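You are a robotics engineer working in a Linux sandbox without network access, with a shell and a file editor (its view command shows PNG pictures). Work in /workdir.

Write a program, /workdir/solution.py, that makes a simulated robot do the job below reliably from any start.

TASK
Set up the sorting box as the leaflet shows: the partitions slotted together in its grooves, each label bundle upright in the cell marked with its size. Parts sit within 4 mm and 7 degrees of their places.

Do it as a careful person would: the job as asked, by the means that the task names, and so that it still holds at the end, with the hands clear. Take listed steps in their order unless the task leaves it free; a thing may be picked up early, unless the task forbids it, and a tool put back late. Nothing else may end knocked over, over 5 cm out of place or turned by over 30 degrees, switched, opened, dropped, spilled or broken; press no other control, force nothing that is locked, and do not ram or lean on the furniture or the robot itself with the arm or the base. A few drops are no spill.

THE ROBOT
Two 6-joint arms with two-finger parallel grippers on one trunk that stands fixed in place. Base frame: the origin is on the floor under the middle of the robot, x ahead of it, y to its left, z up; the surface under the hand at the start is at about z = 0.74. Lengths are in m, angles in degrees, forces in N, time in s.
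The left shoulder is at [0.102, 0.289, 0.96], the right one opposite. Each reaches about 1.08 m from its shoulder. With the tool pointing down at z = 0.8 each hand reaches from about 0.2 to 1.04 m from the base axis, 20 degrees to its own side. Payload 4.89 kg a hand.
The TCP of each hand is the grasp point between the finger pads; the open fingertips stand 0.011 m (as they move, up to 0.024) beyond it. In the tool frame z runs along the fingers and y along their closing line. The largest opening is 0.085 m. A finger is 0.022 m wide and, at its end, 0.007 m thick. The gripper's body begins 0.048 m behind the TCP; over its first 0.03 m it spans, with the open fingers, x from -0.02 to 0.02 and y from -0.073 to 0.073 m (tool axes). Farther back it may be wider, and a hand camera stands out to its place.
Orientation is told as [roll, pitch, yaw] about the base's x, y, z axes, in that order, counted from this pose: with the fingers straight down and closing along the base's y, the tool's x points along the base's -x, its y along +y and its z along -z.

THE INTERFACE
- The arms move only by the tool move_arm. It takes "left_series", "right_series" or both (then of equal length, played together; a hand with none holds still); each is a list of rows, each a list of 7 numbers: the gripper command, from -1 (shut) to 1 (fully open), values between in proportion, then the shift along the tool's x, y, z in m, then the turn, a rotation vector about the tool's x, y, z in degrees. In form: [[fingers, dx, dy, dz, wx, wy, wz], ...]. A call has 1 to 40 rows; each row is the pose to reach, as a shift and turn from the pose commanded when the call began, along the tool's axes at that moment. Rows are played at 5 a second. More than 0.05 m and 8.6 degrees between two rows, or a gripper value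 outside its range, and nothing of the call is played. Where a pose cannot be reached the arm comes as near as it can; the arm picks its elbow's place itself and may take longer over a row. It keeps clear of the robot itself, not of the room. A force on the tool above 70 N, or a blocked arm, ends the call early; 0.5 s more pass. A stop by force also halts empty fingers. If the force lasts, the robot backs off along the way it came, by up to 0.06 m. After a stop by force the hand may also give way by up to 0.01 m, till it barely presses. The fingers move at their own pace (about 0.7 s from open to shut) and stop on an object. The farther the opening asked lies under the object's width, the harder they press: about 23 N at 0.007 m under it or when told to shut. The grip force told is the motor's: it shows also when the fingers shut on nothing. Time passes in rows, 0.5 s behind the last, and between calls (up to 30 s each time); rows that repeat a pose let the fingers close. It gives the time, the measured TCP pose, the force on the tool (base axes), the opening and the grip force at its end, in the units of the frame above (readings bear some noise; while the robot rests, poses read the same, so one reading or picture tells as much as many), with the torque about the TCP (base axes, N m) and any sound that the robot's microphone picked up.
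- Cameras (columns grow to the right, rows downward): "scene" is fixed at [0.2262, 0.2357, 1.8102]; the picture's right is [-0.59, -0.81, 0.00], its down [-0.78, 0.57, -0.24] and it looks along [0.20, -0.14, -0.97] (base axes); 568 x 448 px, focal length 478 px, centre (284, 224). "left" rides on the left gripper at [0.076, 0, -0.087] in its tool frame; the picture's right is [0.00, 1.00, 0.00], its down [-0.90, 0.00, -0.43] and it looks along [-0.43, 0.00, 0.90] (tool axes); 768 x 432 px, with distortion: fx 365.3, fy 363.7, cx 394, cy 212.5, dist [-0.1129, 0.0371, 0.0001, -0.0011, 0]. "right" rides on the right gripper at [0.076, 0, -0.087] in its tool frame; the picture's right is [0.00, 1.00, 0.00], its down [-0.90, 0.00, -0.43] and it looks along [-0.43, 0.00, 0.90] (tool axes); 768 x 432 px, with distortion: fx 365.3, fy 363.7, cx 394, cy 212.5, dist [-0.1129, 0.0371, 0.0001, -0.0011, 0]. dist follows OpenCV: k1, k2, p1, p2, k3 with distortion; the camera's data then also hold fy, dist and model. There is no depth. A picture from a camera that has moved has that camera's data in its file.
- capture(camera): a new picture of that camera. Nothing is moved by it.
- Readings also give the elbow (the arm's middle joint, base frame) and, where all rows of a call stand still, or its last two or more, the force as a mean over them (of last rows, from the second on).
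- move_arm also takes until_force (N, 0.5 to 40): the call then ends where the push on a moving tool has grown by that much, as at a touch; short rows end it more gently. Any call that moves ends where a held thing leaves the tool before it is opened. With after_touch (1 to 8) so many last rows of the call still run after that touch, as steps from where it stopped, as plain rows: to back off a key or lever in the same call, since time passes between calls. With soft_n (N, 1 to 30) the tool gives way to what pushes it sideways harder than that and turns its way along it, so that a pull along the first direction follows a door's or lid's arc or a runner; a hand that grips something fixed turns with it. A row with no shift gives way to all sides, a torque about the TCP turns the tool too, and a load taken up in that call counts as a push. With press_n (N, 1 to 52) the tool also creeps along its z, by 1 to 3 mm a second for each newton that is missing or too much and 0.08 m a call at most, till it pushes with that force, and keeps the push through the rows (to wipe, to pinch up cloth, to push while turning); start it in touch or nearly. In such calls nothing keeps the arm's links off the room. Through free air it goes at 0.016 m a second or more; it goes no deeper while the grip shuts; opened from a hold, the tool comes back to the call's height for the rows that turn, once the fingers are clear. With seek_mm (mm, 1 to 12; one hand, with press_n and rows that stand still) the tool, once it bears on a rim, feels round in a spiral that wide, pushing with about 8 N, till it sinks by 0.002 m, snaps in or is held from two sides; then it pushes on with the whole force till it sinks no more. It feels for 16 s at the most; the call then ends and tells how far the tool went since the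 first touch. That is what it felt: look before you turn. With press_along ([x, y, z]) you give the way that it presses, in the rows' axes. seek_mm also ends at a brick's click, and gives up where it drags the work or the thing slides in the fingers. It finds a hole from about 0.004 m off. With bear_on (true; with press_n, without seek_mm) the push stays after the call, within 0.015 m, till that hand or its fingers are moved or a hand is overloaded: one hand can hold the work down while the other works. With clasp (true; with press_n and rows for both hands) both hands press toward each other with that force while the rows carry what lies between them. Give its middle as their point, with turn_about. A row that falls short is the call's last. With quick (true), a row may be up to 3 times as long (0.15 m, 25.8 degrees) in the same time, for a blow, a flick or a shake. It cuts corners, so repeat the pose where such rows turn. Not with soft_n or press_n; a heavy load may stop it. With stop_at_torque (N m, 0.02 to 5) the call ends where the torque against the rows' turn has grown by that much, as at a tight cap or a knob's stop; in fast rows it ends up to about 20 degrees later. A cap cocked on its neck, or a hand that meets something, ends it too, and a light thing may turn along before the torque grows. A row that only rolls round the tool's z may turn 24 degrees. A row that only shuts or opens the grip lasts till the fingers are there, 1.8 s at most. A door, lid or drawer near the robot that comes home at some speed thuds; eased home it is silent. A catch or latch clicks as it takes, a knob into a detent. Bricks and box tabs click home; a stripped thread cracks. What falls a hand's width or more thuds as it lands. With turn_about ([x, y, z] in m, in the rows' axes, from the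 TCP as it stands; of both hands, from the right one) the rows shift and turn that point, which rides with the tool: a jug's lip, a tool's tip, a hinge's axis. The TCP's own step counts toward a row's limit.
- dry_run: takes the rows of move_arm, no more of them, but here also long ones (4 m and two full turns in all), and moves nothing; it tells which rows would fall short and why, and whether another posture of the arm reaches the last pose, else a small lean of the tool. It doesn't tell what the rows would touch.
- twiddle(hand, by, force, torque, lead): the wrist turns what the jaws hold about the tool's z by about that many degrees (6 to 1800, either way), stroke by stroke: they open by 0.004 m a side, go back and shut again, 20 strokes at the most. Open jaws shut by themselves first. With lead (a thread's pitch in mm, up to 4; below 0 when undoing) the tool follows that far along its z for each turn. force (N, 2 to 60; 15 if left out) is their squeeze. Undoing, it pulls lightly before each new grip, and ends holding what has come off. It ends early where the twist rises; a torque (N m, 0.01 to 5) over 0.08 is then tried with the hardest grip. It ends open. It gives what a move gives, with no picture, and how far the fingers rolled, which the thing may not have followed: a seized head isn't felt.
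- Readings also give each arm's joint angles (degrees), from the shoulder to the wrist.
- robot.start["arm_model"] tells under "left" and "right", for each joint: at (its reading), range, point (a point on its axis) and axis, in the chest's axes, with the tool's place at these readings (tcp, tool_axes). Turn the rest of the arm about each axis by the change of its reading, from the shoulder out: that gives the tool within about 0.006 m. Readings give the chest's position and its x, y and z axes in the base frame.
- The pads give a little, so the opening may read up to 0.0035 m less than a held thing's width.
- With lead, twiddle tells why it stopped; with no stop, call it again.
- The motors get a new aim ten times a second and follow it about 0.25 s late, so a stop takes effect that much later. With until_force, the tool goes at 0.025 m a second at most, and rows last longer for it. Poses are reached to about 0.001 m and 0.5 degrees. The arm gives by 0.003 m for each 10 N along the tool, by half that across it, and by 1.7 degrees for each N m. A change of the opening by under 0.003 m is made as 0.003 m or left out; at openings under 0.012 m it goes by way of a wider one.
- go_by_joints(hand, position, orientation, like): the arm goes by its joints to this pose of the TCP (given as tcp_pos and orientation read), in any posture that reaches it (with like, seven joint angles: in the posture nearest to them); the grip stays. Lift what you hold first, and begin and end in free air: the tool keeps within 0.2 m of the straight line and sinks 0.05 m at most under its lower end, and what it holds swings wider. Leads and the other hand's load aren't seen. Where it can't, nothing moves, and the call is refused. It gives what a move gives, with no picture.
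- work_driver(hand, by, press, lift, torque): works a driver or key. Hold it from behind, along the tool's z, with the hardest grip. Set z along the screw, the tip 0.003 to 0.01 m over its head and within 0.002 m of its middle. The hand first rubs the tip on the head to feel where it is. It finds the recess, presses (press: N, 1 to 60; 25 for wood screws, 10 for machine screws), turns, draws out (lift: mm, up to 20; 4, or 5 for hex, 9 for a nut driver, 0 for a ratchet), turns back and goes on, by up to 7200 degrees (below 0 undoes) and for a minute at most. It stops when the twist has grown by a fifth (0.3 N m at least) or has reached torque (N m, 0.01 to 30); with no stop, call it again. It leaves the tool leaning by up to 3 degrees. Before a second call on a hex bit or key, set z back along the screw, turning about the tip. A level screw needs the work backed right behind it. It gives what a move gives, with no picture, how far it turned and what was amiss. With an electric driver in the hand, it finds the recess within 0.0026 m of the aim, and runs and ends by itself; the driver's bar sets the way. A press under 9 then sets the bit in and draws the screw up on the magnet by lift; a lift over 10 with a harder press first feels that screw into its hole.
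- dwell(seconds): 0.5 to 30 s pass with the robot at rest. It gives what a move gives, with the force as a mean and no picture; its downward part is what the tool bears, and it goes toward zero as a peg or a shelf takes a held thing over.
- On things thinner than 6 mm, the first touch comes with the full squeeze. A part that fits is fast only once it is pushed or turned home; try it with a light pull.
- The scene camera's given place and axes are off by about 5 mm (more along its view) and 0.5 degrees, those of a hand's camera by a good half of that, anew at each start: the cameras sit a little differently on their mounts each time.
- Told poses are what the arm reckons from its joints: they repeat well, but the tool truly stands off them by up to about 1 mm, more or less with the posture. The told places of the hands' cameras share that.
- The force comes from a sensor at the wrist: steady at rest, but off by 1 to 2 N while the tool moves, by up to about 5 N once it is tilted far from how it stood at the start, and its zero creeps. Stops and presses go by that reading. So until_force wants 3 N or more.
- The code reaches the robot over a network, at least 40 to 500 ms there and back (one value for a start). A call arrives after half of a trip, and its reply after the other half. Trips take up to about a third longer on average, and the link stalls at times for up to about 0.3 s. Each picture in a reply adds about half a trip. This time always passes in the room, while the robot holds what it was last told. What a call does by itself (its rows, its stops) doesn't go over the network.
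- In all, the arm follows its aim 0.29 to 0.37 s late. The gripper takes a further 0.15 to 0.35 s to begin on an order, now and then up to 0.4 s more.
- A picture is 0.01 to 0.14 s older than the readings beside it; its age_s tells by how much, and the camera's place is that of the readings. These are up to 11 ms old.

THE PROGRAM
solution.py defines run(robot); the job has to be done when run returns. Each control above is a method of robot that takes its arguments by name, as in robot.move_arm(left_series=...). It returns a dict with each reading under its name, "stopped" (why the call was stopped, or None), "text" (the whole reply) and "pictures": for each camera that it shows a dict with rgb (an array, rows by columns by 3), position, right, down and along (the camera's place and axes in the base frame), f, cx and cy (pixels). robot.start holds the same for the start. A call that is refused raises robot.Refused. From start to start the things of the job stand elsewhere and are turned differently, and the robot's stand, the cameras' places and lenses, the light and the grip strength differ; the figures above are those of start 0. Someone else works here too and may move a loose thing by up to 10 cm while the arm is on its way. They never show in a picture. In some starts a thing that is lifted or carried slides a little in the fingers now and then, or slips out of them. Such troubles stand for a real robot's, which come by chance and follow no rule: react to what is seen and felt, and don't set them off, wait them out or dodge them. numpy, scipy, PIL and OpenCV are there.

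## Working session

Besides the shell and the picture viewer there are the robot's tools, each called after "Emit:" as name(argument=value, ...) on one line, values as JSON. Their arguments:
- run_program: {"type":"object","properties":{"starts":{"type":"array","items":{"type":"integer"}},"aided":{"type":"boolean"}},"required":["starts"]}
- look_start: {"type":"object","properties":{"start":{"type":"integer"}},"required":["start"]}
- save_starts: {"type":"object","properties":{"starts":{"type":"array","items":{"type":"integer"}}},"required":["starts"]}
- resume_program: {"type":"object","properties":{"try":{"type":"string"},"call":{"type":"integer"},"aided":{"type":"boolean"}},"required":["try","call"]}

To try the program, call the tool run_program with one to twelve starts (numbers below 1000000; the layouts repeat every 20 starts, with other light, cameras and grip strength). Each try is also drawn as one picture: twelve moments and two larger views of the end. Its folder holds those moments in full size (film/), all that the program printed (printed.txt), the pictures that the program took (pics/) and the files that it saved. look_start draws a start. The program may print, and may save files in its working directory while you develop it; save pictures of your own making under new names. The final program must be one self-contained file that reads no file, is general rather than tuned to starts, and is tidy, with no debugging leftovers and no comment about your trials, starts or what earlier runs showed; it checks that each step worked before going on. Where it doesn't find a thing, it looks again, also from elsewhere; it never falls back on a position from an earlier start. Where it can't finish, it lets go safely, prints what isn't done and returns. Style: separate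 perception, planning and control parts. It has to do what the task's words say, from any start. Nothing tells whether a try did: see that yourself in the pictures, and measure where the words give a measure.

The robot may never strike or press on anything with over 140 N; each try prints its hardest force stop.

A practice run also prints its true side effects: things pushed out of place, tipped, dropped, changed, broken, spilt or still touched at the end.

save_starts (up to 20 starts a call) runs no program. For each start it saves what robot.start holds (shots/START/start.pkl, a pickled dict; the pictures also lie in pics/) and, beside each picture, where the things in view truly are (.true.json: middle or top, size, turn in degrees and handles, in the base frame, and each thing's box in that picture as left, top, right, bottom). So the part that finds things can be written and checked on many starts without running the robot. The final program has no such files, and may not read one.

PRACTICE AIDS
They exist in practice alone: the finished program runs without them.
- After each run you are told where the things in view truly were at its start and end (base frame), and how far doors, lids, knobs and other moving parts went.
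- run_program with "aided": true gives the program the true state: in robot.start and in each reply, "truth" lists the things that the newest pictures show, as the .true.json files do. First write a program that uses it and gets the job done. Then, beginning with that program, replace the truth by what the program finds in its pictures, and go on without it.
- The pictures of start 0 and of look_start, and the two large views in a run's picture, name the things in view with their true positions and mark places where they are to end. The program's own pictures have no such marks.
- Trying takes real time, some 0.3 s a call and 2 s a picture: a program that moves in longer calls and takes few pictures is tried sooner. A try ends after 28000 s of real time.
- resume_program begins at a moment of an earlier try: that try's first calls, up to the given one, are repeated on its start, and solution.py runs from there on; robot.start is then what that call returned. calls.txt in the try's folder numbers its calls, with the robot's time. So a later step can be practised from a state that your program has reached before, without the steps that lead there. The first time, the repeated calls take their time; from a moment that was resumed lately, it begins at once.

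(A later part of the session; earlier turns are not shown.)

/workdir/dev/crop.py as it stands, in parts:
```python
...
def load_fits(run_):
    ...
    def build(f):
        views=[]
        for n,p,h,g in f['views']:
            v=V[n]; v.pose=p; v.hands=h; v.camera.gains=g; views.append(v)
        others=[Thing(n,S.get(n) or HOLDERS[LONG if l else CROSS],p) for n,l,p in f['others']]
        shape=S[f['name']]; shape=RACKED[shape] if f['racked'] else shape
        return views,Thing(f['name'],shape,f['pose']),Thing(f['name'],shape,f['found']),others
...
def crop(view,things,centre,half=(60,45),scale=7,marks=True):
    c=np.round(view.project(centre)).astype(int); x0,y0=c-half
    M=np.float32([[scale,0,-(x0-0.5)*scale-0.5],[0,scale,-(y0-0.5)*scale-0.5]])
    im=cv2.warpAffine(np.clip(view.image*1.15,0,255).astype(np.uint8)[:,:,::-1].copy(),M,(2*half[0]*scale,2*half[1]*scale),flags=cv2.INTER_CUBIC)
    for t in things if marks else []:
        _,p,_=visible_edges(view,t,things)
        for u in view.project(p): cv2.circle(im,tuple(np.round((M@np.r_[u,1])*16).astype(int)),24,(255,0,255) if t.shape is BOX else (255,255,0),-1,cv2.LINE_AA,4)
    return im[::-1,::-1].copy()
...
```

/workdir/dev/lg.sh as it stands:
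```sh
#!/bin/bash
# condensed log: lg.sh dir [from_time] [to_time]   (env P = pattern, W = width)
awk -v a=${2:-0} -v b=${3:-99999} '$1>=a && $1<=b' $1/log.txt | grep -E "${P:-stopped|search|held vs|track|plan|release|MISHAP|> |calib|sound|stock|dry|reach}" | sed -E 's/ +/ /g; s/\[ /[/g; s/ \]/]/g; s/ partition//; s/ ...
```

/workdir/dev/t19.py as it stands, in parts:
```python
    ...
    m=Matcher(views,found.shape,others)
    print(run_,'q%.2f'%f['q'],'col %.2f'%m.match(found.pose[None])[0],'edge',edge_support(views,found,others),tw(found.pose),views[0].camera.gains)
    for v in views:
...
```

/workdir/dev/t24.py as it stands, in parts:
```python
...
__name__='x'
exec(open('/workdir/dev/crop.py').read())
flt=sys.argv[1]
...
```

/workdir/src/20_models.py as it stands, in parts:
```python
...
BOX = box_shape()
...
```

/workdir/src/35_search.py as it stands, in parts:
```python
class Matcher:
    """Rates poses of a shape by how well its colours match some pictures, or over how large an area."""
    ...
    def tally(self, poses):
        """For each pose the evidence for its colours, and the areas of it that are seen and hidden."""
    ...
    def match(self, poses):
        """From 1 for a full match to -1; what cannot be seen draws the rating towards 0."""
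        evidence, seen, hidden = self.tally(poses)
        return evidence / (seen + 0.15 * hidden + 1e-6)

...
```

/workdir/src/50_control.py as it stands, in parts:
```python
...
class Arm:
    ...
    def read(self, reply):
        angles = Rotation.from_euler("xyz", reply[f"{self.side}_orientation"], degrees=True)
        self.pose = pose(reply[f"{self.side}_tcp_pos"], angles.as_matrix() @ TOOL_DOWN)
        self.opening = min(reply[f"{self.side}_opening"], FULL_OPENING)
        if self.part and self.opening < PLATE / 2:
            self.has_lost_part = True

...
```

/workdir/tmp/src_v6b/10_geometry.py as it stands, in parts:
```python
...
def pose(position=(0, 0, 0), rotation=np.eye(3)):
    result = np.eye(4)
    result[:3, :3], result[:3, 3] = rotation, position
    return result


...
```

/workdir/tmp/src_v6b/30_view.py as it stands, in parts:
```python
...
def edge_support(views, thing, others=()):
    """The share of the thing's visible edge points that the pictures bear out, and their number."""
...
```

Emit:
run_program(starts=[100,101,102,103,104,105,106,107,108,109])

```text
start 100: the program ran to its end; ended at 3667 s after 1686 calls; force stops 0; side effects: none; picture: runs/022_start100/film.png
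truly, at the start (base frame, m): long partition middle [0.505, 0.218, 0.766], turned -90.0 degrees; cross partition middle [0.43, 0.218, 0.77], turned -90.0 degrees; cross partition middle [0.355, 0.218, 0.77], turned -90.0 degrees; label bundle middle [0.554, 0.111, 0.773], turned -98.0 degrees; label bundle middle [0.53, 0.01, 0.773], turned -154.0 degrees; label bundle middle [0.534, -0.173, 0.773], turned -54.0 degrees; label bundle middle [0.322, 0.141, 0.773], turned 175.0 degrees; label bundle middle [0.273, -0.003, 0.77], turned -35.0 degrees; label bundle middle [0.319, -0.153, 0.773], turned 45.0 degrees; folded teal t-shirt middle [0.435, 0.436, 0.77], turned -89.0 degrees; folded teal t-shirt middle [0.441, 0.441, 0.75], turned -91.0 degrees; red t-shirt middle [0.585, -0.328, 0.767], its own corners (two of the hem, then the upper outer ends) [[0.674, -0.308, 0.746], [0.604, -0.249, 0.759], [0.53, -0.24, 0.755], [0.62, -0.429, 0.745]], the middle of its top edge [0.478, -0.295, 0.758], 24% lying open; sorting box leaflet middle [0.733, 0.048, 0.873], turned -100.0 degrees; shirt tray middle [0.47, -0.335, 0.76], turned -90.0 degrees; sorting box middle [0.43, 0.055, 0.772], turned -90.0 degrees; sorting board middle [0.425, 0.06, 0.749], turned -90.0 degrees
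truly, at the end (base frame, m): long partition middle [0.432, 0.055, 0.778], turned -92.0 degrees; cross partition middle [0.433, 0.079, 0.782], turned -3.0 degrees; cross partition middle [0.431, 0.032, 0.782], turned -2.0 degrees; label bundle middle [0.451, 0.101, 0.785], turned -92.0 degrees; label bundle middle [0.449, 0.054, 0.785], turned -93.0 degrees; label bundle middle [0.448, 0.006, 0.785], turned -92.0 degrees; label bundle middle [0.416, 0.104, 0.785], turned -92.0 degrees; label bundle middle [0.415, 0.055, 0.785], turned -92.0 degrees; label bundle middle [0.412, 0.009, 0.785], turned -92.0 degrees
SABOTAGE long partition carry 0.06
Trying again: the long partition has slipped out of the fingers.
Trying again: the long partition has slipped out of the fingers.
SABOTAGE left cross partition entry 0.35
Trying again: the left cross partition has slipped out of the fingers.
SABOTAGE bundle S carry 0.94
Trying again: the bundle S has slipped out of the fingers.
SABOTAGE box belief bundle M [-47.5   6.9   0. ]
Trying again: the box is not where it was.
Trying again: the fingers have missed the bundle XL.
Trying again: the bundle XL does not go in.
Trying again: the bundle XL does not go in.
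Trying again: the bundle XL does not go in.
Trying again: the bundle XXL does not go in.
Trying again: the bundle XXL does not go in.
Trying again: the bundle XXL does not go in.
Trying again: the bundle XXL does not go in.
Trying again: the bundle XXL does not go in.
Trying again: the bundle XXXL has slipped out of the fingers.
Going on for now: the bundle XXL is not to be found.
Going on for now: the bundle XXL is not to be found.
Giving up: not all parts are in their seats.
Not in place: bundle S, bundle XXL
calls 1686 pics 598 cpu 487

start 101: the program ran to its end; ended at 1023 s after 444 calls; force stops 0; side effects: none; picture: runs/022_start101/film.png
truly, at the start (base frame, m): long partition middle [0.505, 0.118, 0.766], turned -90.0 degrees; cross partition middle [0.43, 0.118, 0.77], turned -90.0 degrees; cross partition middle [0.355, 0.118, 0.77], turned -90.0 degrees; label bundle middle [0.505, -0.178, 0.773], turned -86.0 degrees; label bundle middle [0.554, -0.125, 0.773], turned 75.0 degrees; label bundle middle [0.546, -0.245, 0.773], turned -108.0 degrees; label bundle middle [0.267, -0.034, 0.769], turned 42.0 degrees; label bundle middle [0.286, -0.136, 0.773], turned -135.0 degrees; label bundle middle [0.526, -0.008, 0.773], turned 169.0 degrees; sorting box middle [0.43, -0.045, 0.772], turned -90.0 degrees; red t-shirt middle [0.585, -0.428, 0.767], its own corners (two of the hem, then the upper outer ends) [[0.674, -0.408, 0.746], [0.604, -0.349, 0.759], [0.53, -0.34, 0.755], [0.62, -0.529, 0.745]], the middle of its top edge [0.478, -0.395, 0.758], 24% lying open; sorting board middle [0.425, -0.04, 0.749], turned -90.0 degrees; shirt tray middle [0.47, -0.435, 0.76], turned -90.0 degrees; sorting box leaflet middle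 [0.737, 0.017, 0.873], turned -98.0 degrees; yellow t-shirt middle [0.36, -0.427, 0.766], its own corners (two of the hem, then the upper outer ends) [[0.416, -0.382, 0.76], [0.413, -0.414, 0.745], [0.357, -0.399, 0.745], [0.414, -0.531, 0.745]], the middle of its top edge [0.326, -0.443, 0.748], 23% lying open; folded teal t-shirt middle [0.435, 0.336, 0.77], turned -89.0 degrees
truly, at the end (base frame, m): long partition middle [0.43, -0.045, 0.778], turned -89.0 degrees; cross partition middle [0.429, -0.021, 0.782], turned 1.0 degrees; cross partition middle [0.43, -0.069, 0.782], turned -180.0 degrees; label bundle middle [0.447, 0.003, 0.785], turned 91.0 degrees; label bundle middle [0.447, -0.045, 0.785], turned -90.0 degrees; label bundle middle [0.448, -0.093, 0.785], turned -89.0 degrees; label bundle middle [0.411, 0.003, 0.785], turned -91.0 degrees; label bundle middle [0.412, -0.045, 0.785], turned -91.0 degrees; label bundle middle [0.412, -0.094, 0.785], turned -88.0 degrees
SABOTAGE long partition entry 0.72
Trying again: the long partition has slipped out of the fingers.
SABOTAGE right cross partition carry 0.07
Trying again: the right cross partition has slipped out of the fingers.
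SABOTAGE box belief bundle M [69.9  4.3  0. ]
Trying again: the box is not where it was.
SABOTAGE bundle XL carry 0.1
Trying again: the bundle XL has slipped out of the fingers.
All parts are in their places.
calls 444 pics 115 cpu 97

start 102: the program ran to its end; ended at 966 s after 469 calls; force stops 0; side effects: none; picture: runs/022_start102/film.png
truly, at the start (base frame, m): long partition middle [0.605, 0.168, 0.766], turned -90.0 degrees; cross partition middle [0.53, 0.168, 0.77], turned -90.0 degrees; cross partition middle [0.455, 0.168, 0.77], turned -90.0 degrees; label bundle middle [0.702, -0.166, 0.755], turned 106.0 degrees; label bundle middle [0.534, -0.138, 0.773], turned 148.0 degrees; label bundle middle [0.626, -0.053, 0.773], turned 123.0 degrees; label bundle middle [0.39, 0.092, 0.773], turned -171.0 degrees; label bundle middle [0.648, 0.102, 0.773], turned -60.0 degrees; label bundle middle [0.347, -0.233, 0.755], turned -56.0 degrees; red t-shirt middle [0.686, -0.377, 0.767], its own corners (two of the hem, then the upper outer ends) [[0.775, -0.358, 0.746], [0.704, -0.299, 0.759], [0.63, -0.29, 0.755], [0.721, -0.479, 0.745]], the middle of its top edge [0.578, -0.345, 0.758], 24% lying open; shirt tray middle [0.57, -0.385, 0.76], turned -90.0 degrees; folded teal t-shirt middle [0.535, 0.386, 0.77], turned -89.0 degrees; yellow t-shirt middle [0.46, -0.377, 0.766], its own corners (two of the hem, then the upper outer ends) [[0.516, -0.332, 0.76], [0.514, -0.364, 0.745], [0.457, -0.349, 0.745], [0.514, -0.481, 0.745]], the middle of its top edge [0.426, -0.393, 0.748], 23% lying open; folded teal t-shirt middle [0.541, 0.392, 0.75], turned -91.0 degrees; sorting box middle [0.53, 0.005, 0.772], turned -90.0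 degrees; sorting board middle [0.525, 0.01, 0.749], turned -90.0 degrees
truly, at the end (base frame, m): long partition middle [0.529, 0.005, 0.778], turned -90.0 degrees; cross partition middle [0.53, 0.029, 0.782], turned 180.0 degrees; cross partition middle [0.53, -0.019, 0.782], turned 0.0 degrees; label bundle middle [0.548, 0.053, 0.785], turned -90.0 degrees; label bundle middle [0.549, 0.005, 0.785], turned -90.0 degrees; label bundle middle [0.547, -0.043, 0.785], turned -90.0 degrees; label bundle middle [0.512, 0.053, 0.785], turned -90.0 degrees; label bundle middle [0.511, 0.005, 0.785], turned -90.0 degrees; label bundle middle [0.511, -0.042, 0.785], turned -90.0 degrees
SABOTAGE left cross partition carry 0.68
Trying again: the left cross partition has slipped out of the fingers.
SABOTAGE bundle L carry 0.78
Trying again: the bundle L has slipped out of the fingers.
SABOTAGE box belief bundle XL [15.  -0.6  0. ]
All parts are in their places.
calls 469 pics 117 cpu 81

start 103: the program ran to its end; ended at 1182 s after 546 calls; force stops 0; side effects: none; picture: runs/022_start103/film.png
truly, at the start (base frame, m): long partition middle [0.505, 0.068, 0.766], turned -90.0 degrees; cross partition middle [0.43, 0.068, 0.77], turned -90.0 degrees; cross partition middle [0.355, 0.068, 0.77], turned -90.0 degrees; label bundle middle [0.515, -0.047, 0.773], turned 48.0 degrees; label bundle middle [0.247, -0.138, 0.755], turned -126.0 degrees; label bundle middle [0.435, -0.225, 0.773], turned -92.0 degrees; label bundle middle [0.539, -0.179, 0.773], turned 115.0 degrees; label bundle middle [0.458, -0.329, 0.773], turned -176.0 degrees; label bundle middle [0.286, -0.031, 0.773], turned 97.0 degrees; folded teal t-shirt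 middle [0.435, 0.286, 0.77], turned -89.0 degrees; sorting box middle [0.43, -0.095, 0.772], turned -90.0 degrees; folded teal t-shirt middle [0.441, 0.292, 0.75], turned -91.0 degrees; sorting box leaflet middle [0.742, -0.111, 0.873], turned -96.0 degrees; sorting board middle [0.425, -0.09, 0.749], turned -90.0 degrees; red t-shirt middle [0.586, -0.477, 0.767], its own corners (two of the hem, then the upper outer ends) [[0.675, -0.458, 0.746], [0.604, -0.399, 0.759], [0.53, -0.39, 0.755], [0.621, -0.579, 0.745]], the middle of its top edge [0.478, -0.445, 0.758], 24% lying open; shirt tray middle [0.47, -0.485, 0.76], turned -90.0 degrees
truly, at the end (base frame, m): long partition middle [0.431, -0.095, 0.778], turned -90.0 degrees; cross partition middle [0.431, -0.071, 0.782], turned 0.0 degrees; cross partition middle [0.431, -0.119, 0.782], turned 0.0 degrees; label bundle middle [0.448, -0.047, 0.785], turned -89.0 degrees; label bundle middle [0.448, -0.095, 0.785], turned -90.0 degrees; label bundle middle [0.449, -0.143, 0.785], turned -90.0 degrees; label bundle middle [0.412, -0.047, 0.785], turned -90.0 degrees; label bundle middle [0.412, -0.095, 0.785], turned -90.0 degrees; label bundle middle [0.413, -0.143, 0.785], turned -90.0 degrees
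SABOTAGE left cross partition entry 0.62
Trying again: the left cross partition has slipped out of the fingers.
SABOTAGE right cross partition carry 0.83
Trying again: the right cross partition has slipped out of the fingers.
Trying again: the box is not where it was.
Trying again: the box is not where it was.
SABOTAGE box belief bundle XL [ 7.6 69.6  0. ]
Trying again: the box is not where it was.
Trying again: the bundle XXXL has slipped out of the fingers.
All parts are in their places.
calls 546 pics 151 cpu 118

start 104: the program ran to its end; ended at 814 s after 361 calls; force stops 0; side effects: none; picture: runs/022_start104/film.png
truly, at the start (base frame, m): long partition middle [0.505, 0.168, 0.766], turned -90.0 degrees; cross partition middle [0.43, 0.168, 0.77], turned -90.0 degrees; cross partition middle [0.355, 0.168, 0.77], turned -90.0 degrees; label bundle middle [0.545, 0.032, 0.773], turned 156.0 degrees; label bundle middle [0.558, -0.157, 0.773], turned 108.0 degrees; label bundle middle [0.502, -0.223, 0.773], turned 72.0 degrees; label bundle middle [0.416, -0.124, 0.773], turned 89.0 degrees; label bundle middle [0.234, -0.21, 0.755], turned -69.0 degrees; label bundle middle [0.316, -0.003, 0.773], turned 59.0 degrees; red t-shirt middle [0.585, -0.378, 0.767], its own corners (two of the hem, then the upper outer ends) [[0.674, -0.358, 0.746], [0.604, -0.299, 0.759], [0.53, -0.29, 0.755], [0.62, -0.479, 0.745]], the middle of its top edge [0.478, -0.345, 0.758], 24% lying open; sorting box leaflet middle [0.711, 0.041, 0.873], turned -94.0 degrees; shirt tray middle [0.47, -0.385, 0.76], turned -90.0 degrees; yellow t-shirt middle [0.36, -0.377, 0.766], its own corners (two of the hem, then the upper outer ends) [[0.416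, -0.332, 0.76], [0.413, -0.364, 0.745], [0.357, -0.349, 0.745], [0.414, -0.481, 0.745]], the middle of its top edge [0.326, -0.393, 0.748], 23% lying open; folded teal t-shirt middle [0.435, 0.386, 0.77], turned -89.0 degrees; folded teal t-shirt middle [0.441, 0.391, 0.75], turned -91.0 degrees; sorting box middle [0.43, 0.005, 0.772], turned -90.0 degrees
truly, at the end (base frame, m): long partition middle [0.424, 0.009, 0.78], turned -75.0 degrees; cross partition middle [0.43, 0.168, 0.77], turned -90.0 degrees; cross partition middle [0.343, -0.144, 0.77], turned -90.0 degrees; label bundle middle [0.545, 0.032, 0.773], turned 156.0 degrees; label bundle middle [0.558, -0.157, 0.773], turned 108.0 degrees; label bundle middle [0.502, -0.223, 0.773], turned 72.0 degrees; label bundle middle [0.416, -0.124, 0.773], turned 89.0 degrees; label bundle middle [0.234, -0.21, 0.755], turned -69.0 degrees; label bundle middle [0.316, -0.003, 0.773], turned 59.0 degrees
SABOTAGE long partition carry 0.86
Trying again: the long partition has slipped out of the fingers.
SABOTAGE left cross partition entry 0.87
Trying again: the left cross partition has slipped out of the fingers.
Trying again: the box is not where it was.
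Trying again: the box is not where it was.
Trying again: the box is not where it was.
Trying again: the box is not where it was.
Trying again: the box is not where it was.
Trying again: the box is not where it was.
Trying again: the box is not where it was.
Giving up: the left cross partition could not be put in.
Not in place: long partition, left cross partition, right cross partition, bundle S, bundle M, bundle L, bundle XL, bundle XXL, bundle XXXL
calls 361 pics 99 cpu 107

start 105: the program ran to its end; ended at 913 s after 454 calls; force stops 0; side effects: none; picture: runs/022_start105/film.png
truly, at the start (base frame, m): long partition middle [0.555, 0.268, 0.766], turned -90.0 degrees; cross partition middle [0.48, 0.268, 0.77], turned -90.0 degrees; cross partition middle [0.405, 0.268, 0.77], turned -90.0 degrees; label bundle middle [0.36, 0.041, 0.773], turned 46.0 degrees; label bundle middle [0.598, 0.056, 0.773], turned -151.0 degrees; label bundle middle [0.589, -0.081, 0.773], turned 139.0 degrees; label bundle middle [0.365, 0.254, 0.773], turned 72.0 degrees; label bundle middle [0.433, -0.028, 0.773], turned -171.0 degrees; label bundle middle [0.358, -0.037, 0.773], turned 31.0 degrees; folded teal t-shirt middle [0.485, 0.486, 0.77], turned -89.0 degrees; sorting box middle [0.48, 0.105, 0.772], turned -90.0 degrees; folded teal t-shirt middle [0.491, 0.491, 0.75], turned -91.0 degrees; sorting board middle [0.475, 0.11, 0.749], turned -90.0 degrees; sorting box leaflet middle [0.793, 0.11, 0.873], turned -80.0 degrees; red t-shirt middle [0.635, -0.278, 0.767], its own corners (two of the hem, then the upper outer ends) [[0.724, -0.258, 0.746], [0.654, -0.199, 0.759], [0.58, -0.19, 0.755], [0.67, -0.379, 0.745]], the middle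 of its top edge [0.528, -0.245, 0.758], 24% lying open; shirt tray middle [0.52, -0.285, 0.76], turned -90.0 degrees
truly, at the end (base frame, m): long partition middle [0.482, 0.104, 0.778], turned -89.0 degrees; cross partition middle [0.482, 0.129, 0.782], turned 1.0 degrees; cross partition middle [0.482, 0.081, 0.782], turned -179.0 degrees; label bundle middle [0.5, 0.152, 0.785], turned -89.0 degrees; label bundle middle [0.501, 0.104, 0.785], turned -89.0 degrees; label bundle middle [0.501, 0.057, 0.785], turned -89.0 degrees; label bundle middle [0.464, 0.152, 0.785], turned -88.0 degrees; label bundle middle [0.464, 0.104, 0.785], turned -89.0 degrees; label bundle middle [0.465, 0.056, 0.785], turned -89.0 degrees
SABOTAGE right cross partition carry 0.81
Trying again: the right cross partition has slipped out of the fingers.
Trying again: the bundle L has slipped out of the fingers.
SABOTAGE bundle L carry 0.08
Trying again: the bundle L has slipped out of the fingers.
All parts are in their places.
calls 454 pics 129 cpu 93

start 106: the program ran to its end; ended at 1128 s after 506 calls; force stops 0; side effects: none; picture: runs/022_start106/film.png
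truly, at the start (base frame, m): long partition middle [0.555, 0.168, 0.766], turned -90.0 degrees; cross partition middle [0.48, 0.168, 0.77], turned -90.0 degrees; cross partition middle [0.405, 0.168, 0.77], turned -90.0 degrees; label bundle middle [0.321, -0.032, 0.77], turned -48.0 degrees; label bundle middle [0.349, -0.16, 0.773], turned 116.0 degrees; label bundle middle [0.595, -0.018, 0.773], turned 98.0 degrees; label bundle middle [0.465, -0.104, 0.773], turned -175.0 degrees; label bundle middle [0.597, 0.118, 0.773], turned 174.0 degrees; label bundle middle [0.569, -0.175, 0.773], turned -1.0 degrees; sorting box middle [0.48, 0.005, 0.772], turned -90.0 degrees; sorting board middle [0.475, 0.01, 0.749], turned -90.0 degrees; folded teal t-shirt middle [0.485, 0.386, 0.77], turned -89.0 degrees; folded teal t-shirt middle [0.491, 0.391, 0.75], turned -91.0 degrees; yellow t-shirt middle [0.41, -0.377, 0.766], its own corners (two of the hem, then the upper outer ends) [[0.466, -0.332, 0.76], [0.463, -0.364, 0.745], [0.407, -0.349, 0.745], [0.464, -0.481, 0.745]], the middle of its top edge [0.376, -0.393, 0.748], 23% lying open; shirt tray middle [0.52, -0.385, 0.76], turned -90.0 degrees; sorting box leaflet middle [0.788, -0.016, 0.873], turned -83.0 degrees
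truly, at the end (base frame, m): long partition middle [0.48, 0.005, 0.778], turned 89.0 degrees; cross partition middle [0.48, -0.019, 0.782], turned -1.0 degrees; cross partition middle [0.481, 0.029, 0.782], turned 179.0 degrees; label bundle middle [0.5, 0.053, 0.785], turned -90.0 degrees; label bundle middle [0.498, 0.005, 0.785], turned -92.0 degrees; label bundle middle [0.497, -0.043, 0.785], turned -91.0 degrees; label bundle middle [0.463, 0.052, 0.785], turned -91.0 degrees; label bundle middle [0.462, 0.006, 0.785], turned -92.0 degrees; label bundle middle [0.462, -0.042, 0.785], turned -91.0 degrees
SABOTAGE long partition carry 0.65
Trying again: the long partition has slipped out of the fingers.
Trying again: the long partition has slipped out of the fingers.
SABOTAGE left cross partition carry 0.51
Trying again: the left cross partition has slipped out of the fingers.
SABOTAGE box belief bundle M [-30.8 -36.8   0. ]
Trying again: the box is not where it was.
SABOTAGE bundle XL carry 0.86
Trying again: the bundle XL has slipped out of the fingers.
All parts are in their places.
calls 506 pics 130 cpu 138

start 107: the program ran to its end; ended at 1058 s after 419 calls; force stops 0; side effects: none; picture: runs/022_start107/film.png
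truly, at the start (base frame, m): long partition middle [0.555, 0.218, 0.766], turned -90.0 degrees; cross partition middle [0.48, 0.218, 0.77], turned -90.0 degrees; cross partition middle [0.405, 0.218, 0.77], turned -90.0 degrees; label bundle middle [0.345, -0.043, 0.773], turned -91.0 degrees; label bundle middle [0.572, -0.096, 0.773], turned 111.0 degrees; label bundle middle [0.4, -0.075, 0.773], turned 53.0 degrees; label bundle middle [0.353, 0.179, 0.773], turned -61.0 degrees; label bundle middle [0.366, 0.095, 0.773], turned -133.0 degrees; label bundle middle [0.556, 0.063, 0.773], turned 101.0 degrees; sorting box middle [0.48, 0.055, 0.772], turned -90.0 degrees; sorting box leaflet middle [0.76, 0.036, 0.873], turned -98.0 degrees; sorting board middle [0.475, 0.06, 0.749], turned -90.0 degrees; folded teal t-shirt middle [0.485, 0.436, 0.77], turned -89.0 degrees; folded teal t-shirt middle [0.491, 0.441, 0.75], turned -91.0 degrees; red t-shirt middle [0.635, -0.328, 0.767], its own corners (two of the hem, then the upper outer ends) [[0.724, -0.308, 0.746], [0.654, -0.249, 0.759], [0.58, -0.24, 0.755], [0.67, -0.429, 0.745]], the middle of its top edge [0.528, -0.295, 0.758], 24% lying open; shirt tray middle [0.52, -0.335, 0.76], turned -90.0 degrees
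truly, at the end (base frame, m): long partition middle [0.479, 0.057, 0.778], turned -91.0 degrees; cross partition middle [0.479, 0.032, 0.782], turned -1.0 degrees; cross partition middle [0.48, 0.081, 0.782], turned -1.0 degrees; label bundle middle [0.499, 0.104, 0.785], turned 89.0 degrees; label bundle middle [0.497, 0.055, 0.785], turned -91.0 degrees; label bundle middle [0.497, 0.007, 0.785], turned -91.0 degrees; label bundle middle [0.463, 0.104, 0.785], turned -90.0 degrees; label bundle middle [0.461, 0.057, 0.785], turned -91.0 degrees; label bundle middle [0.46, 0.008, 0.785], turned -90.0 degrees
SABOTAGE left cross partition entry 0.89
Trying again: the left cross partition has slipped out of the fingers.
SABOTAGE bundle XXXL carry 0.62
Trying again: the bundle XXXL has slipped out of the fingers.
All parts are in their places.
calls 419 pics 113 cpu 77

start 108: the program ran to its end; ended at 873 s after 444 calls; force stops 0; side effects: none; picture: runs/022_start108/film.png
truly, at the start (base frame, m): long partition middle [0.505, 0.118, 0.766], turned -90.0 degrees; cross partition middle [0.43, 0.118, 0.77], turned -90.0 degrees; cross partition middle [0.355, 0.118, 0.77], turned -90.0 degrees; label bundle middle [0.42, -0.2, 0.773], turned 107.0 degrees; label bundle middle [0.558, -0.194, 0.773], turned -83.0 degrees; label bundle middle [0.327, -0.118, 0.773], turned 151.0 degrees; label bundle middle [0.489, -0.258, 0.773], turned 121.0 degrees; label bundle middle [0.321, -0.031, 0.773], turned -156.0 degrees; label bundle middle [0.265, -0.268, 0.769], turned 172.0 degrees; red t-shirt middle [0.585, -0.428, 0.767], its own corners (two of the hem, then the upper outer ends) [[0.674, -0.408, 0.746], [0.604, -0.349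, 0.759], [0.53, -0.34, 0.755], [0.62, -0.529, 0.745]], the middle of its top edge [0.478, -0.395, 0.758], 24% lying open; sorting box leaflet middle [0.716, -0.071, 0.873], turned -83.0 degrees; sorting box middle [0.43, -0.045, 0.772], turned -90.0 degrees; shirt tray middle [0.47, -0.435, 0.76], turned -90.0 degrees; label feeder middle [0.576, -0.685, 0.777], turned -90.0 degrees; sorting board middle [0.425, -0.04, 0.749], turned -90.0 degrees; folded teal t-shirt middle [0.435, 0.336, 0.77], turned -89.0 degrees
truly, at the end (base frame, m): long partition middle [0.43, -0.045, 0.778], turned -90.0 degrees; cross partition middle [0.43, -0.021, 0.782], turned 0.0 degrees; cross partition middle [0.43, -0.069, 0.782], turned 0.0 degrees; label bundle middle [0.448, 0.003, 0.785], turned -89.0 degrees; label bundle middle [0.447, -0.045, 0.785], turned -90.0 degrees; label bundle middle [0.45, -0.093, 0.785], turned -89.0 degrees; label bundle middle [0.411, 0.004, 0.785], turned -90.0 degrees; label bundle middle [0.411, -0.045, 0.785], turned -90.0 degrees; label bundle middle [0.412, -0.092, 0.785], turned -90.0 degrees
Trying again: the long partition has slipped out of the fingers.
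SABOTAGE long partition carry 0.93
Trying again: the long partition has slipped out of the fingers.
SABOTAGE right cross partition entry 0.84
Trying again: the right cross partition has slipped out of the fingers.
SABOTAGE bundle XXL entry 0.66
Trying again: the bundle XXL has slipped out of the fingers.
SABOTAGE box belief bundle XXXL [14.8  2.7  0. ]
Trying again: the box is not where it was.
All parts are in their places.
calls 444 pics 109 cpu 99

start 109: the program ran to its end; ended at 1448 s after 670 calls; force stops 0; side effects: none; picture: runs/022_start109/film.png
truly, at the start (base frame, m): long partition middle [0.505, 0.168, 0.766], turned -90.0 degrees; cross partition middle [0.43, 0.168, 0.77], turned -90.0 degrees; cross partition middle [0.355, 0.168, 0.77], turned -90.0 degrees; label bundle middle [0.336, -0.164, 0.773], turned -10.0 degrees; label bundle middle [0.269, -0.036, 0.769], turned 14.0 degrees; label bundle middle [0.51, -0.018, 0.773], turned 95.0 degrees; label bundle middle [0.276, -0.1, 0.771], turned 144.0 degrees; label bundle middle [0.551, 0.056, 0.773], turned 95.0 degrees; label bundle middle [0.414, -0.186, 0.773], turned 148.0 degrees; sorting box leaflet middle [0.708, 0.063, 0.873], turned -95.0 degrees; red t-shirt middle [0.585, -0.378, 0.767], its own corners (two of the hem, then the upper outer ends) [[0.674, -0.358, 0.746], [0.604, -0.299, 0.759], [0.53, -0.29, 0.755], [0.62, -0.479, 0.745]], the middle of its top edge [0.478, -0.345, 0.758], 24% lying open; shirt tray middle [0.47, -0.385, 0.76], turned -90.0 degrees; yellow t-shirt middle [0.36, -0.377, 0.766], its own corners (two of the hem, then the upper outer ends) [[0.416, -0.332, 0.76], [0.413, -0.364, 0.745], [0.357, -0.349, 0.745],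 [0.414, -0.481, 0.745]], the middle of its top edge [0.326, -0.393, 0.748], 23% lying open; sorting box middle [0.43, 0.005, 0.772], turned -90.0 degrees; folded teal t-shirt middle [0.435, 0.386, 0.77], turned -89.0 degrees; sorting board middle [0.425, 0.01, 0.749], turned -90.0 degrees
truly, at the end (base frame, m): long partition middle [0.431, 0.006, 0.778], turned -90.0 degrees; cross partition middle [0.431, -0.018, 0.782], turned 180.0 degrees; cross partition middle [0.431, 0.03, 0.782], turned 0.0 degrees; label bundle middle [0.448, 0.055, 0.785], turned 90.0 degrees; label bundle middle [0.448, 0.006, 0.785], turned -90.0 degrees; label bundle middle [0.448, -0.042, 0.785], turned -90.0 degrees; label bundle middle [0.412, 0.055, 0.785], turned -88.0 degrees; label bundle middle [0.412, 0.007, 0.785], turned -90.0 degrees; label bundle middle [0.412, -0.041, 0.785], turned -90.0 degrees
SABOTAGE left cross partition carry 0.24
Trying again: the left cross partition has slipped out of the fingers.
Trying again: the fingers have missed the left cross partition.
SABOTAGE right cross partition carry 0.44
Trying again: the right cross partition has slipped out of the fingers.
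SABOTAGE bundle S carry 0.58
Trying again: the bundle S has slipped out of the fingers.
SABOTAGE bundle XXL carry 0.48
Trying again: the bundle XXL has slipped out of the fingers.
Trying again: the fingers have missed the bundle XXL.
All parts are in their places.
calls 670 pics 157 cpu 136
```

```bash
cd /workdir && W=170 P="box q|STOP|stopped|search|plan|MISHAP|> |held vs|track" dev/lg.sh runs/022_start104 95 420 | head -75; ls runs/022_start104 | grep dbg | head -20 | tr '\n' ' '
```

```text
 96.5 > insert
 102.0 MISHAP the long has slipped out of the fingers
 102.0 > recover
 107.9 > look_round long
 127.3 follow box q0.92 [-0. 0. -0.] [-0. 0. -0.]
 127.3 search_fallen long q0.97 [429.9 5.7 761.4] [0. -0. 90.1] dbg3
 127.3 > install left cross
 127.3 > look_at left cross
 149.3 track left cross True seated False [75.2 -138.8 -11.6] [0.3 -0.1 -90.] dbg4
 149.3 plan left left cross ('grasp', '[0. 0. 59.4] [180. 0. 0.]', 3, 23, 'cost 0.2', False)
 149.3 > pick left left cross
 162.3 > insert
 179.4 MISHAP the left cross has slipped out of the fingers
 179.4 > recover
 183.9 > look_round left cross
 211.3 follow box q0.85 [-0. -0.1 -0.] [-0. 0. -0.]
 211.3 search_fallen left cross q1.03 [424.9 29.5 792.1] [11.1 30.9 176.6] dbg5
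 211.3 > look_at left cross
 227.3 track left cross True seated False [5.2 0.4 30.7] [19.6 -7.3 -0.3] dbg6
 227.3 plan left left cross ('grasp', '[0. 0. 59.4] [180. 0. 0.]', 3, 23, 'cost 0.0', False)
 227.3 > pick left left cross
 240.0 > insert
 252.5 follow box q0.58 [-0.1 -0. 0.] [0. -0. 0.]
 252.5 MISHAP the box is not where it was
 252.5 > recover
 257.9 > survey
 268.3 search box q0.60 [430.1 6. 749.9] [0. -0. -90.]
 268.3 follow box q0.62 [0. -0. -0.] [0. -0. 0.]
 287.6 follow box q0.66 [0.2 0. -0.] [0. -0. -0.1]
 287.6 > insert
 308.9 follow box q0.61 [0.1 -0.1 -0.] [0. 0. 0.1]
 308.9 held vs seat True [-1.3 -0.3 48.5] [0.2 6.7 -0.3] dbg8
 313.3 follow box q0.60 [-0.4 -0.8 0.] [0. 0. 0.6]
 313.3 MISHAP the box is not where it was
 313.3 > recover
 320.2 > survey
 330.4 search box q0.63 [429. 6.3 749.3] [0.1 0.1 -89.4]
 330.4 follow box q0.67 [0.1 0. 0.] [0. -0. 0.]
 349.7 follow box q0.70 [0. -0.1 0.] [0. -0. 0.1]
 349.7 > put_aside left
 349.7 > set_down left
 370.5 #153 l rows 13 feel at [328.3 -123.2 809.4] off [0.3 0.1 -8.7] [-0.1 -0. -0.2] op 2.7 F [0.4 0.7 0.9] j7 -38 STOP8 force on the tool changed by as much
 378.5 > look_at left cross
 385.8 track left cross True seated False [-102.2 -151.9 -12.6] [-0.1 0.4 89.6] dbg10
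 385.8 plan left left cross ('grasp', '[0. 0. 59.4] [180. 0. 0.]', 3, 23, 'cost 0.0', False)
 385.8 > pick left left cross
 399.1 > insert
 414.8 follow box q0.63 [-0.1 0. 0.] [0. -0. 0.]
 414.8 held vs seat True [-1.8 -0.5 49.7] [-0.2 6.3 -0.4] dbg11
 419.3 follow box q0.54 [0. -0.6 0.] [0. -0. 0.3]
 419.3 MISHAP the box is not where it was
 419.3 > recover
dbg_001_stock.jpg dbg_002_track.jpg dbg_003_fallen.jpg dbg_004_track.jpg dbg_005_fallen.jpg dbg_006_track.jpg dbg_007_stock.jpg dbg_008_held.jpg dbg_009_stock.jpg dbg_010_track.jpg dbg_011_held.jpg dbg_012_stock.jpg dbg_013_held.jpg dbg_014_held.jpg dbg_015_held.jpg dbg_016_held.jpg dbg_017_stock.jpg dbg_018_track.jpg dbg_019_held.jpg dbg_020_held.jpg 
```

View /workdir/runs/022_start104/dbg_008_held.jpg

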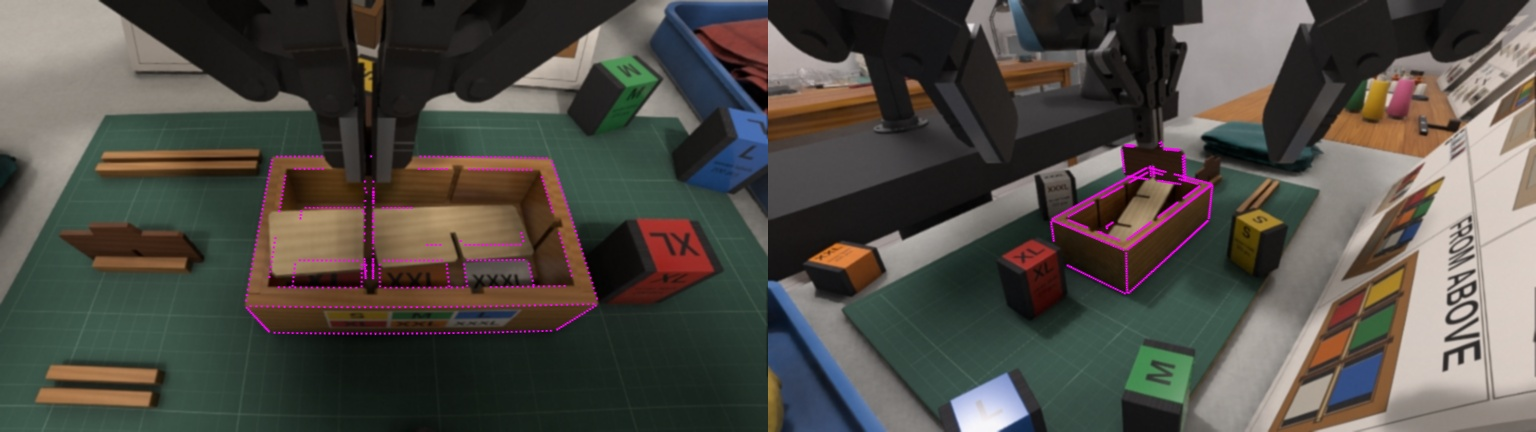

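```bash
cd /workdir && awk '$1>=227 && $1<=253' runs/022_start104/log.txt | sed -E 's/ +/ /g' | cut -c1-170
```

```text
 227.3 #89 l rows 14 at [427.6 36.6 889.1] off [-0.1 -0.1 0.2] [-0. 0.1 0.1] op 85.0 F [0.3 0.6 0.4] j7 30 
 227.3 #90 capture left
 227.3 follow left cross partition q0.97 [ 0.2 -0.1 -0.1] [-0.2 -0.1 0.1]
 227.3 track left cross partition True seated False [ 5.2 0.4 30.7] [19.6 -7.3 -0.3] dbg6
 227.3 plan left left cross partition ('grasp', '[ 0. 0. 59.4] [180. 0. 0.]', 3, 23, 'cost 0.0', False)
 227.3 > pick left left cross partition
 231.0 #92 l rows 7 at [436.2 61.3 879.7] off [0.2 0.3 0.4] [0.1 0. 0.1] op 23.0 F [1.1 0.2 0.3] j7 18 
 234.0 #93 l rows 11 feel at [432.5 49.4 847.3] off [-0.5 0. 0.1] [0.1 0. 0.1] op 23.0 F [1. 0.2 0.5] j7 20 
 236.2 #94 l rows 5 at [432.5 49.5 847.4] off [-0.4 0.1 -0.1] [0.1 0. 0.1] op 2.7 F [1.1 0.5 1. ] j7 20 
 238.4 #95 l rows 7 at [432. 49.5 867.5] off [ 0.2 0. -0.1] [0.1 0. 0.1] op 2.7 F [ 1. 0.2 -0.1] j7 20 
 240.0 #96 l rows 4 at [431.9 49.5 888.7] off [0.2 0.3 0.6] [0.1 0. 0.1] op 2.7 F [ 1.2 0.6 -0.4] j7 20 
 240.0 > insert
 242.3 #97 l rows 8 at [423.7 30. 880.4] off [-0.1 0.1 -0.1] [ 0.2 0.1 -0. ] op 2.7 F [-0.1 0.6 0.8] j7 34 
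 247.3 #98 r rows 21 at [ 479.4 -328.7 998.5] off [-0.4 -0.2 0.3] [-0.1 0.2 0. ] op 85.0 F [-0.4 0.9 -0.9] j7 -97 
 249.9 #99 r rows 9 at [ 556. -172.1 931.7] off [ 0.1 -0.4 -0.1] [-0.1 -0. 0.1] op 85.0 F [-0.5 0.6 -1.8] j7 -130 
 252.5 #100 l rows 9 feel at [423.9 29.8 868.3] off [-0.2 -0.1 0.1] [ 0.2 0.1 -0. ] op 2.7 F [0.2 0. 0.8] j7 34 
 252.5 #101 capture left
 252.5 #102 capture right
 252.5 follow box q0.58 [-0.1 -0. 0. ] [ 0. -0. 0.]
 252.5 MISHAP the box is not where it was
 252.5 > recover
```

```bash
cd /workdir && python - <<'EOF'
import cv2,numpy as np
a=cv2.imread('runs/022_start104/dbg_005_fallen.jpg'); b=cv2.imread('runs/022_start104/dbg_006_track.jpg')
cv2.imwrite('tmp/a.png',cv2.resize(np.vstack([a[:432],b]),None,fx=.85,fy=.85))
EOF
W=170 P="long" dev/lg.sh runs/022_start104 200 900 | head -20;  W=170 P="box q|STOP|stopped|search|plan|MISHAP|> |held vs|track" dev/lg.sh runs/022_start103 330 620 | grep -v "box q0.[89]" | head -50
```

```text
 287.6 follow long q0.82 [2.2 -5. 3.] [-2.7 -2.6 8.]
 349.7 follow long q0.79 [-3.8 0.4 -4.4] [1.8 0.5 5.8]
 457.3 follow long q0.79 [0.9 0.1 4.3] [-0.8 -3.1 3.]
 537.8 follow long q0.82 [1.8 -0.6 2.1] [1. -0.3 -5.7]
 649.8 follow long q0.81 [5.2 1. -1.6] [1.1 -1.8 0.1]
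 711.3 follow long q0.77 [0.6 0.1 2.2] [-1. 0. -0.9]
 337.8 track S True seated False [-1. -66.5 -12.] [-0.3 0.3 -42.8] dbg16
 337.8 plan left S ('grasp', '[0. 0. 33.4] [127.3 127.3 0.]', 42, 62, 'cost 2.0', False)
 337.8 > pick left S
 353.8 > insert
 370.0 follow box q0.63 [0.4 -0.3 0.] [-0. -0. 0.1]
 370.0 held vs seat True [-0.7 -1.2 51.7] [1.1 -0.1 0.1] dbg17
 375.5 follow box q0.61 [0.2 0.1 0.] [-0. -0. -0.]
 375.5 held vs seat True [-0.2 -0.4 26.6] [0.9 0. 0.2] dbg18
 379.9 #170 l rows 12 feel at [450.5 -47.3 825.8] off [0.1 0.2 -5.3] [-0.3 0.3 0.4] op 41.9 F [0.4 -0.5 1.2] j7 -143 STOP11 force on the tool changed by as muc
 385.1 follow box q0.64 [0.3 -0.1 0.] [-0. -0. 0.]
 385.1 held vs seat True [0.1 0.4 54.2] [-0.5 0. -0.] dbg19
 390.6 follow box q0.64 [0.2 -0.1 0.] [-0. -0. -0.]
 390.6 held vs seat True [0.1 0. 27.4] [0.3 -0. 0.] dbg20
 394.8 #179 l rows 12 feel at [450.4 -47.6 825.9] off [0.3 0.4 -5.4] [-0.4 0.2 0.1] op 41.9 F [0.2 -1.1 1.9] j7 -143 STOP11 force on the tool changed by as muc
 400.0 follow box q0.64 [0.2 0. 0.] [-0. -0. 0.]
 400.0 held vs seat True [0.3 0.2 54.1] [0. 0.2 -0.1] dbg21
 405.5 follow box q0.63 [0.2 -0.3 0.] [-0. -0. -0.]
 405.5 held vs seat True [0.3 -0. 27.3] [0.2 0.2 -0.1] dbg22
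 409.6 #188 l rows 12 feel at [450.3 -47.9 825.8] off [-0. 0.8 -5.] [-0.2 0.2 0.2] op 41.9 F [0. -0.7 0.8] j7 -143 STOP11 force on the tool changed by as muc
 414.8 follow box q0.68 [0.2 -0. 0.] [-0. -0. 0.]
 414.8 held vs seat True [0.9 0.2 54.5] [-0. -0.2 -0.2] dbg23
 420.2 follow box q0.56 [0.3 0.1 0.] [-0. -0. -0.]
 420.2 MISHAP the box is not where it was
 420.2 > recover
 427.0 > survey
 461.5 > insert
 487.1 follow box q0.66 [-0. -0. -0.] [-0. -0. 0.1]
 487.1 held vs seat True [0.1 -0.1 54.7] [0.5 -0. 0.2] dbg25
 492.6 follow box q0.60 [0.3 -0.2 0.] [0. -0. -0.1]
 492.6 held vs seat True [0.2 0.1 27.1] [0.9 -0. 0.2] dbg26
 496.8 #227 l rows 12 feel at [450.4 -47.6 825.5] off [-0.5 0.4 -4.8] [-0.4 0.2 -0.1] op 41.9 F [1. -0.8 1.3] j7 -143 STOP11 force on the tool changed by as muc
 502.0 follow box q0.63 [0.3 -0.2 0.] [-0. -0. 0.1]
 502.0 held vs seat True [0.4 0.2 54.6] [-0.9 0.1 0.] dbg27
 507.4 follow box q0.59 [0.3 -0.5 0.] [0. -0. 0.1]
 507.4 MISHAP the box is not where it was
 507.4 > recover
 514.2 > survey
 550.1 > put_aside left
 550.1 > set_down left
 565.4 #260 l rows 12 feel at [348.7 -247.9 813.2] off [0.2 -0.4 -11.9] [0.1 0. 0.] op 41.9 F [0.3 -0.8 1.7] j7 146 STOP6 force on the tool changed by as much
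 573.4 > look_at S
 584.3 track S True seated False [-197.3 100.1 -11.9] [0.2 0.4 89.3] dbg29
 584.3 plan left S ('grasp', '[0. 0. 34.7] [180. -0. 0.]', 30, 50, 'cost 0.1', False)
 584.3 > pick left S
 597.4 > insert
 611.6 follow box q0.77 [0.1 0.1 0.] [-0. -0. -0.]
 611.6 held vs seat True [-1.6 -0.4 54.1] [0.1 -0.1 -0.4] dbg30
 617.2 follow box q0.75 [-0.2 0.1 0.] [-0. -0. 0.]
 617.2 held vs seat True [0.2 0.5 27.4] [0.1 -0.1 0.2] dbg31
```

View /workdir/tmp/a.png

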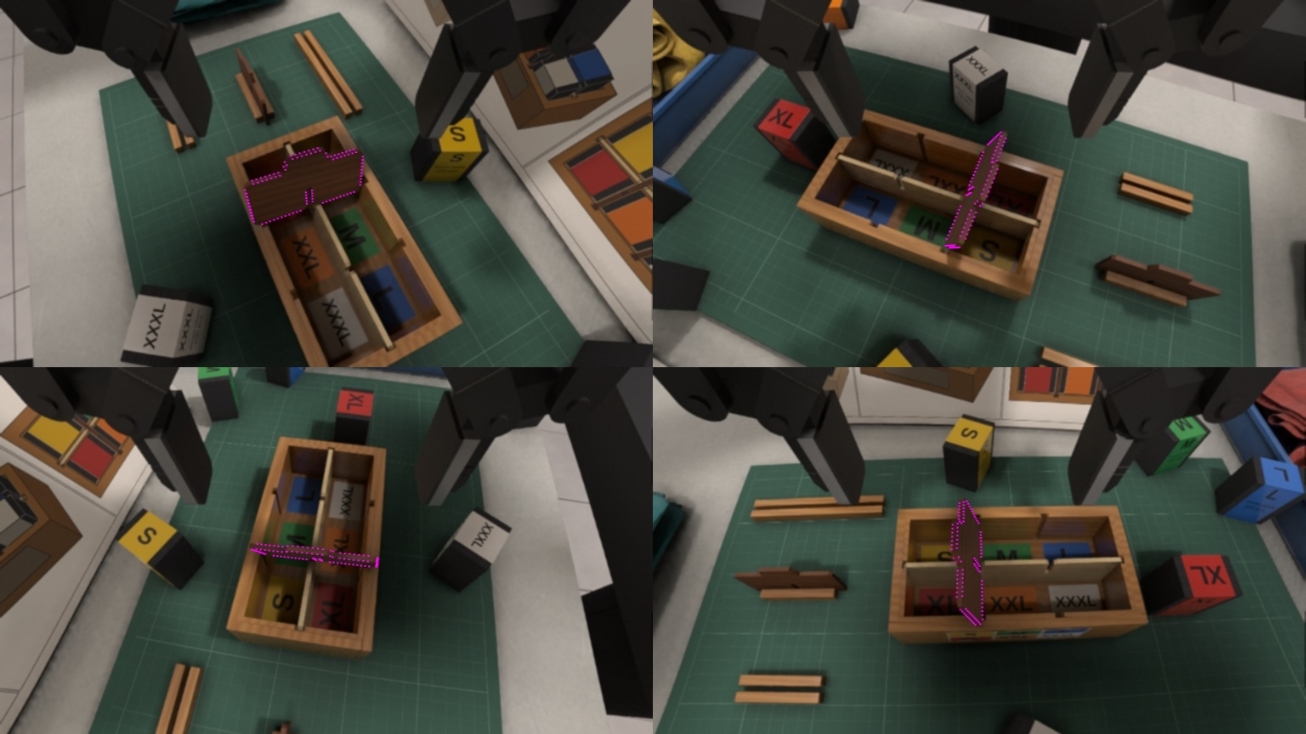

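```bash
cd /workdir && awk '$1>=375 && $1<=386' runs/022_start103/log.txt | sed -E 's/ +/ /g' | cut -c1-170; W=170 P="track .*cross|track long" dev/lg.sh runs/022_start103 0 340; cat > dev/t27.py <<'EOF'
__name__='x'
exec(open('/workdir/dev/crop.py').read())
rows=[]
for a in sys.argv[1:]:
    run_,t=a.split('@'); t=float(t); F,build=load_fits('runs/'+run_)
    f=[f for f in F if abs(f['t']-t)<0.06 and f['name']=='box'][0]
    views,thing,found,others=build(f); m=Matcher(views,BOX,others)
    print(a,'q%.2f'%f['q'],'col %.2f'%m.match(found.pose[None])[0],[np.round(edge_support([v],found,others),2).tolist() for v in views],[np.round(Matcher([v],BOX,others).tally(found.pose[None]).ravel(),1).tolist() for v in views],views[0].camera.gains)
    rows.append(np.hstack([crop(v,[found],found.middle,(175,100),2,marks=False) for v in (views*2)[:2]]))
cv2.imwrite('tmp/a.png',np.vstack(rows))
EOF
python dev/t27.py 022_start103@375.5 022_start103@420.2
```

```text
 375.5 #167 l rows 17 feel at [449.2 -46.9 848.1] off [-0. 0.2 0.5] [ 0. 0.1 -0.1] op 41.9 F [ 0.7 -1.3 -0.1] j7 -142 
 375.5 #168 capture left
 375.5 #169 capture right
 375.5 follow box q0.61 [0.2 0.1 0. ] [-0. -0. -0.]
 375.5 follow bundle S q0.76 [-0.3 -0.3 -0.9] [ 0.8 -0. 0. ]
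 375.5 held vs seat True [-0.2 -0.4 26.6] [0.9 0. 0.2] dbg18
 375.5 release height 0.0
 379.9 #170 l rows 12 feel at [450.5 -47.3 825.8] off [ 0.1 0.2 -5.3] [-0.3 0.3 0.4] op 41.9 F [ 0.4 -0.5 1.2] j7 -143 stopped in row 11 (left hand): the force on the too
 382.1 #171 l rows 7 at [450. -46.9 845.1] off [-0.5 -0.4 0.7] [0. 0. 0.] op 41.9 F [ 0.6 -0.8 -1.5] j7 -143 
 383.6 #172 l rows 4 at [450.4 -46.9 875.4] off [-0. -0.3 0.1] [0. 0. 0.] op 41.9 F [ 0.4 -0.9 -1.1] j7 -143 
 385.1 #173 l rows 3 feel at [450.7 -47.1 875.2] off [0.5 0. 0.3] [ 0. -0. 0.] op 41.9 F [ 0.2 -1. -1.1] j7 -143 
 385.1 #174 capture left
 385.1 #175 capture right
 385.1 follow box q0.64 [ 0.3 -0.1 0. ] [-0. -0. 0.]
 385.1 follow bundle S q0.78 [ 0.1 -0.2 0.5] [-0.5 0. -0. ]
 385.1 held vs seat True [ 0.1 0.4 54.2] [-0.5 0. -0. ] dbg19
 80.9 track long True seated False [163. -75. -11.8] [0.2 0.1 0.] dbg2
 128.4 track long True seated True [0.4 -0.2 0.] [0. 0.1 -0.] dbg6
 144.2 track left cross True seated False [-0. 138.7 -12.2] [-0.3 -0.1 89.9] dbg7
 220.4 track right cross True seated False [75. -186.9 -12.1] [0.4 0.1 -90.] dbg9
 278.8 track right cross True seated False [8.7 -0.6 21.2] [-0.1 -23.8 -0.5] dbg11
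 323.1 track right cross True seated True [0.5 -0. 0.2] [-0.2 -0.6 -0.1] dbg15
022_start103@375.5 q0.61 col 0.16 [[0.94, 337.0], [0.86, 403.0]] [[3.9, 33.9, 27.4], [5.6, 18.7, 15.3]] [0.92 0.98 1.07]
022_start103@420.2 q0.56 col 0.08 [[0.9, 338.0], [0.87, 403.0]] [[-0.7, 32.1, 29.0], [5.5, 18.7, 15.3]] [0.92 0.98 1.07]
```

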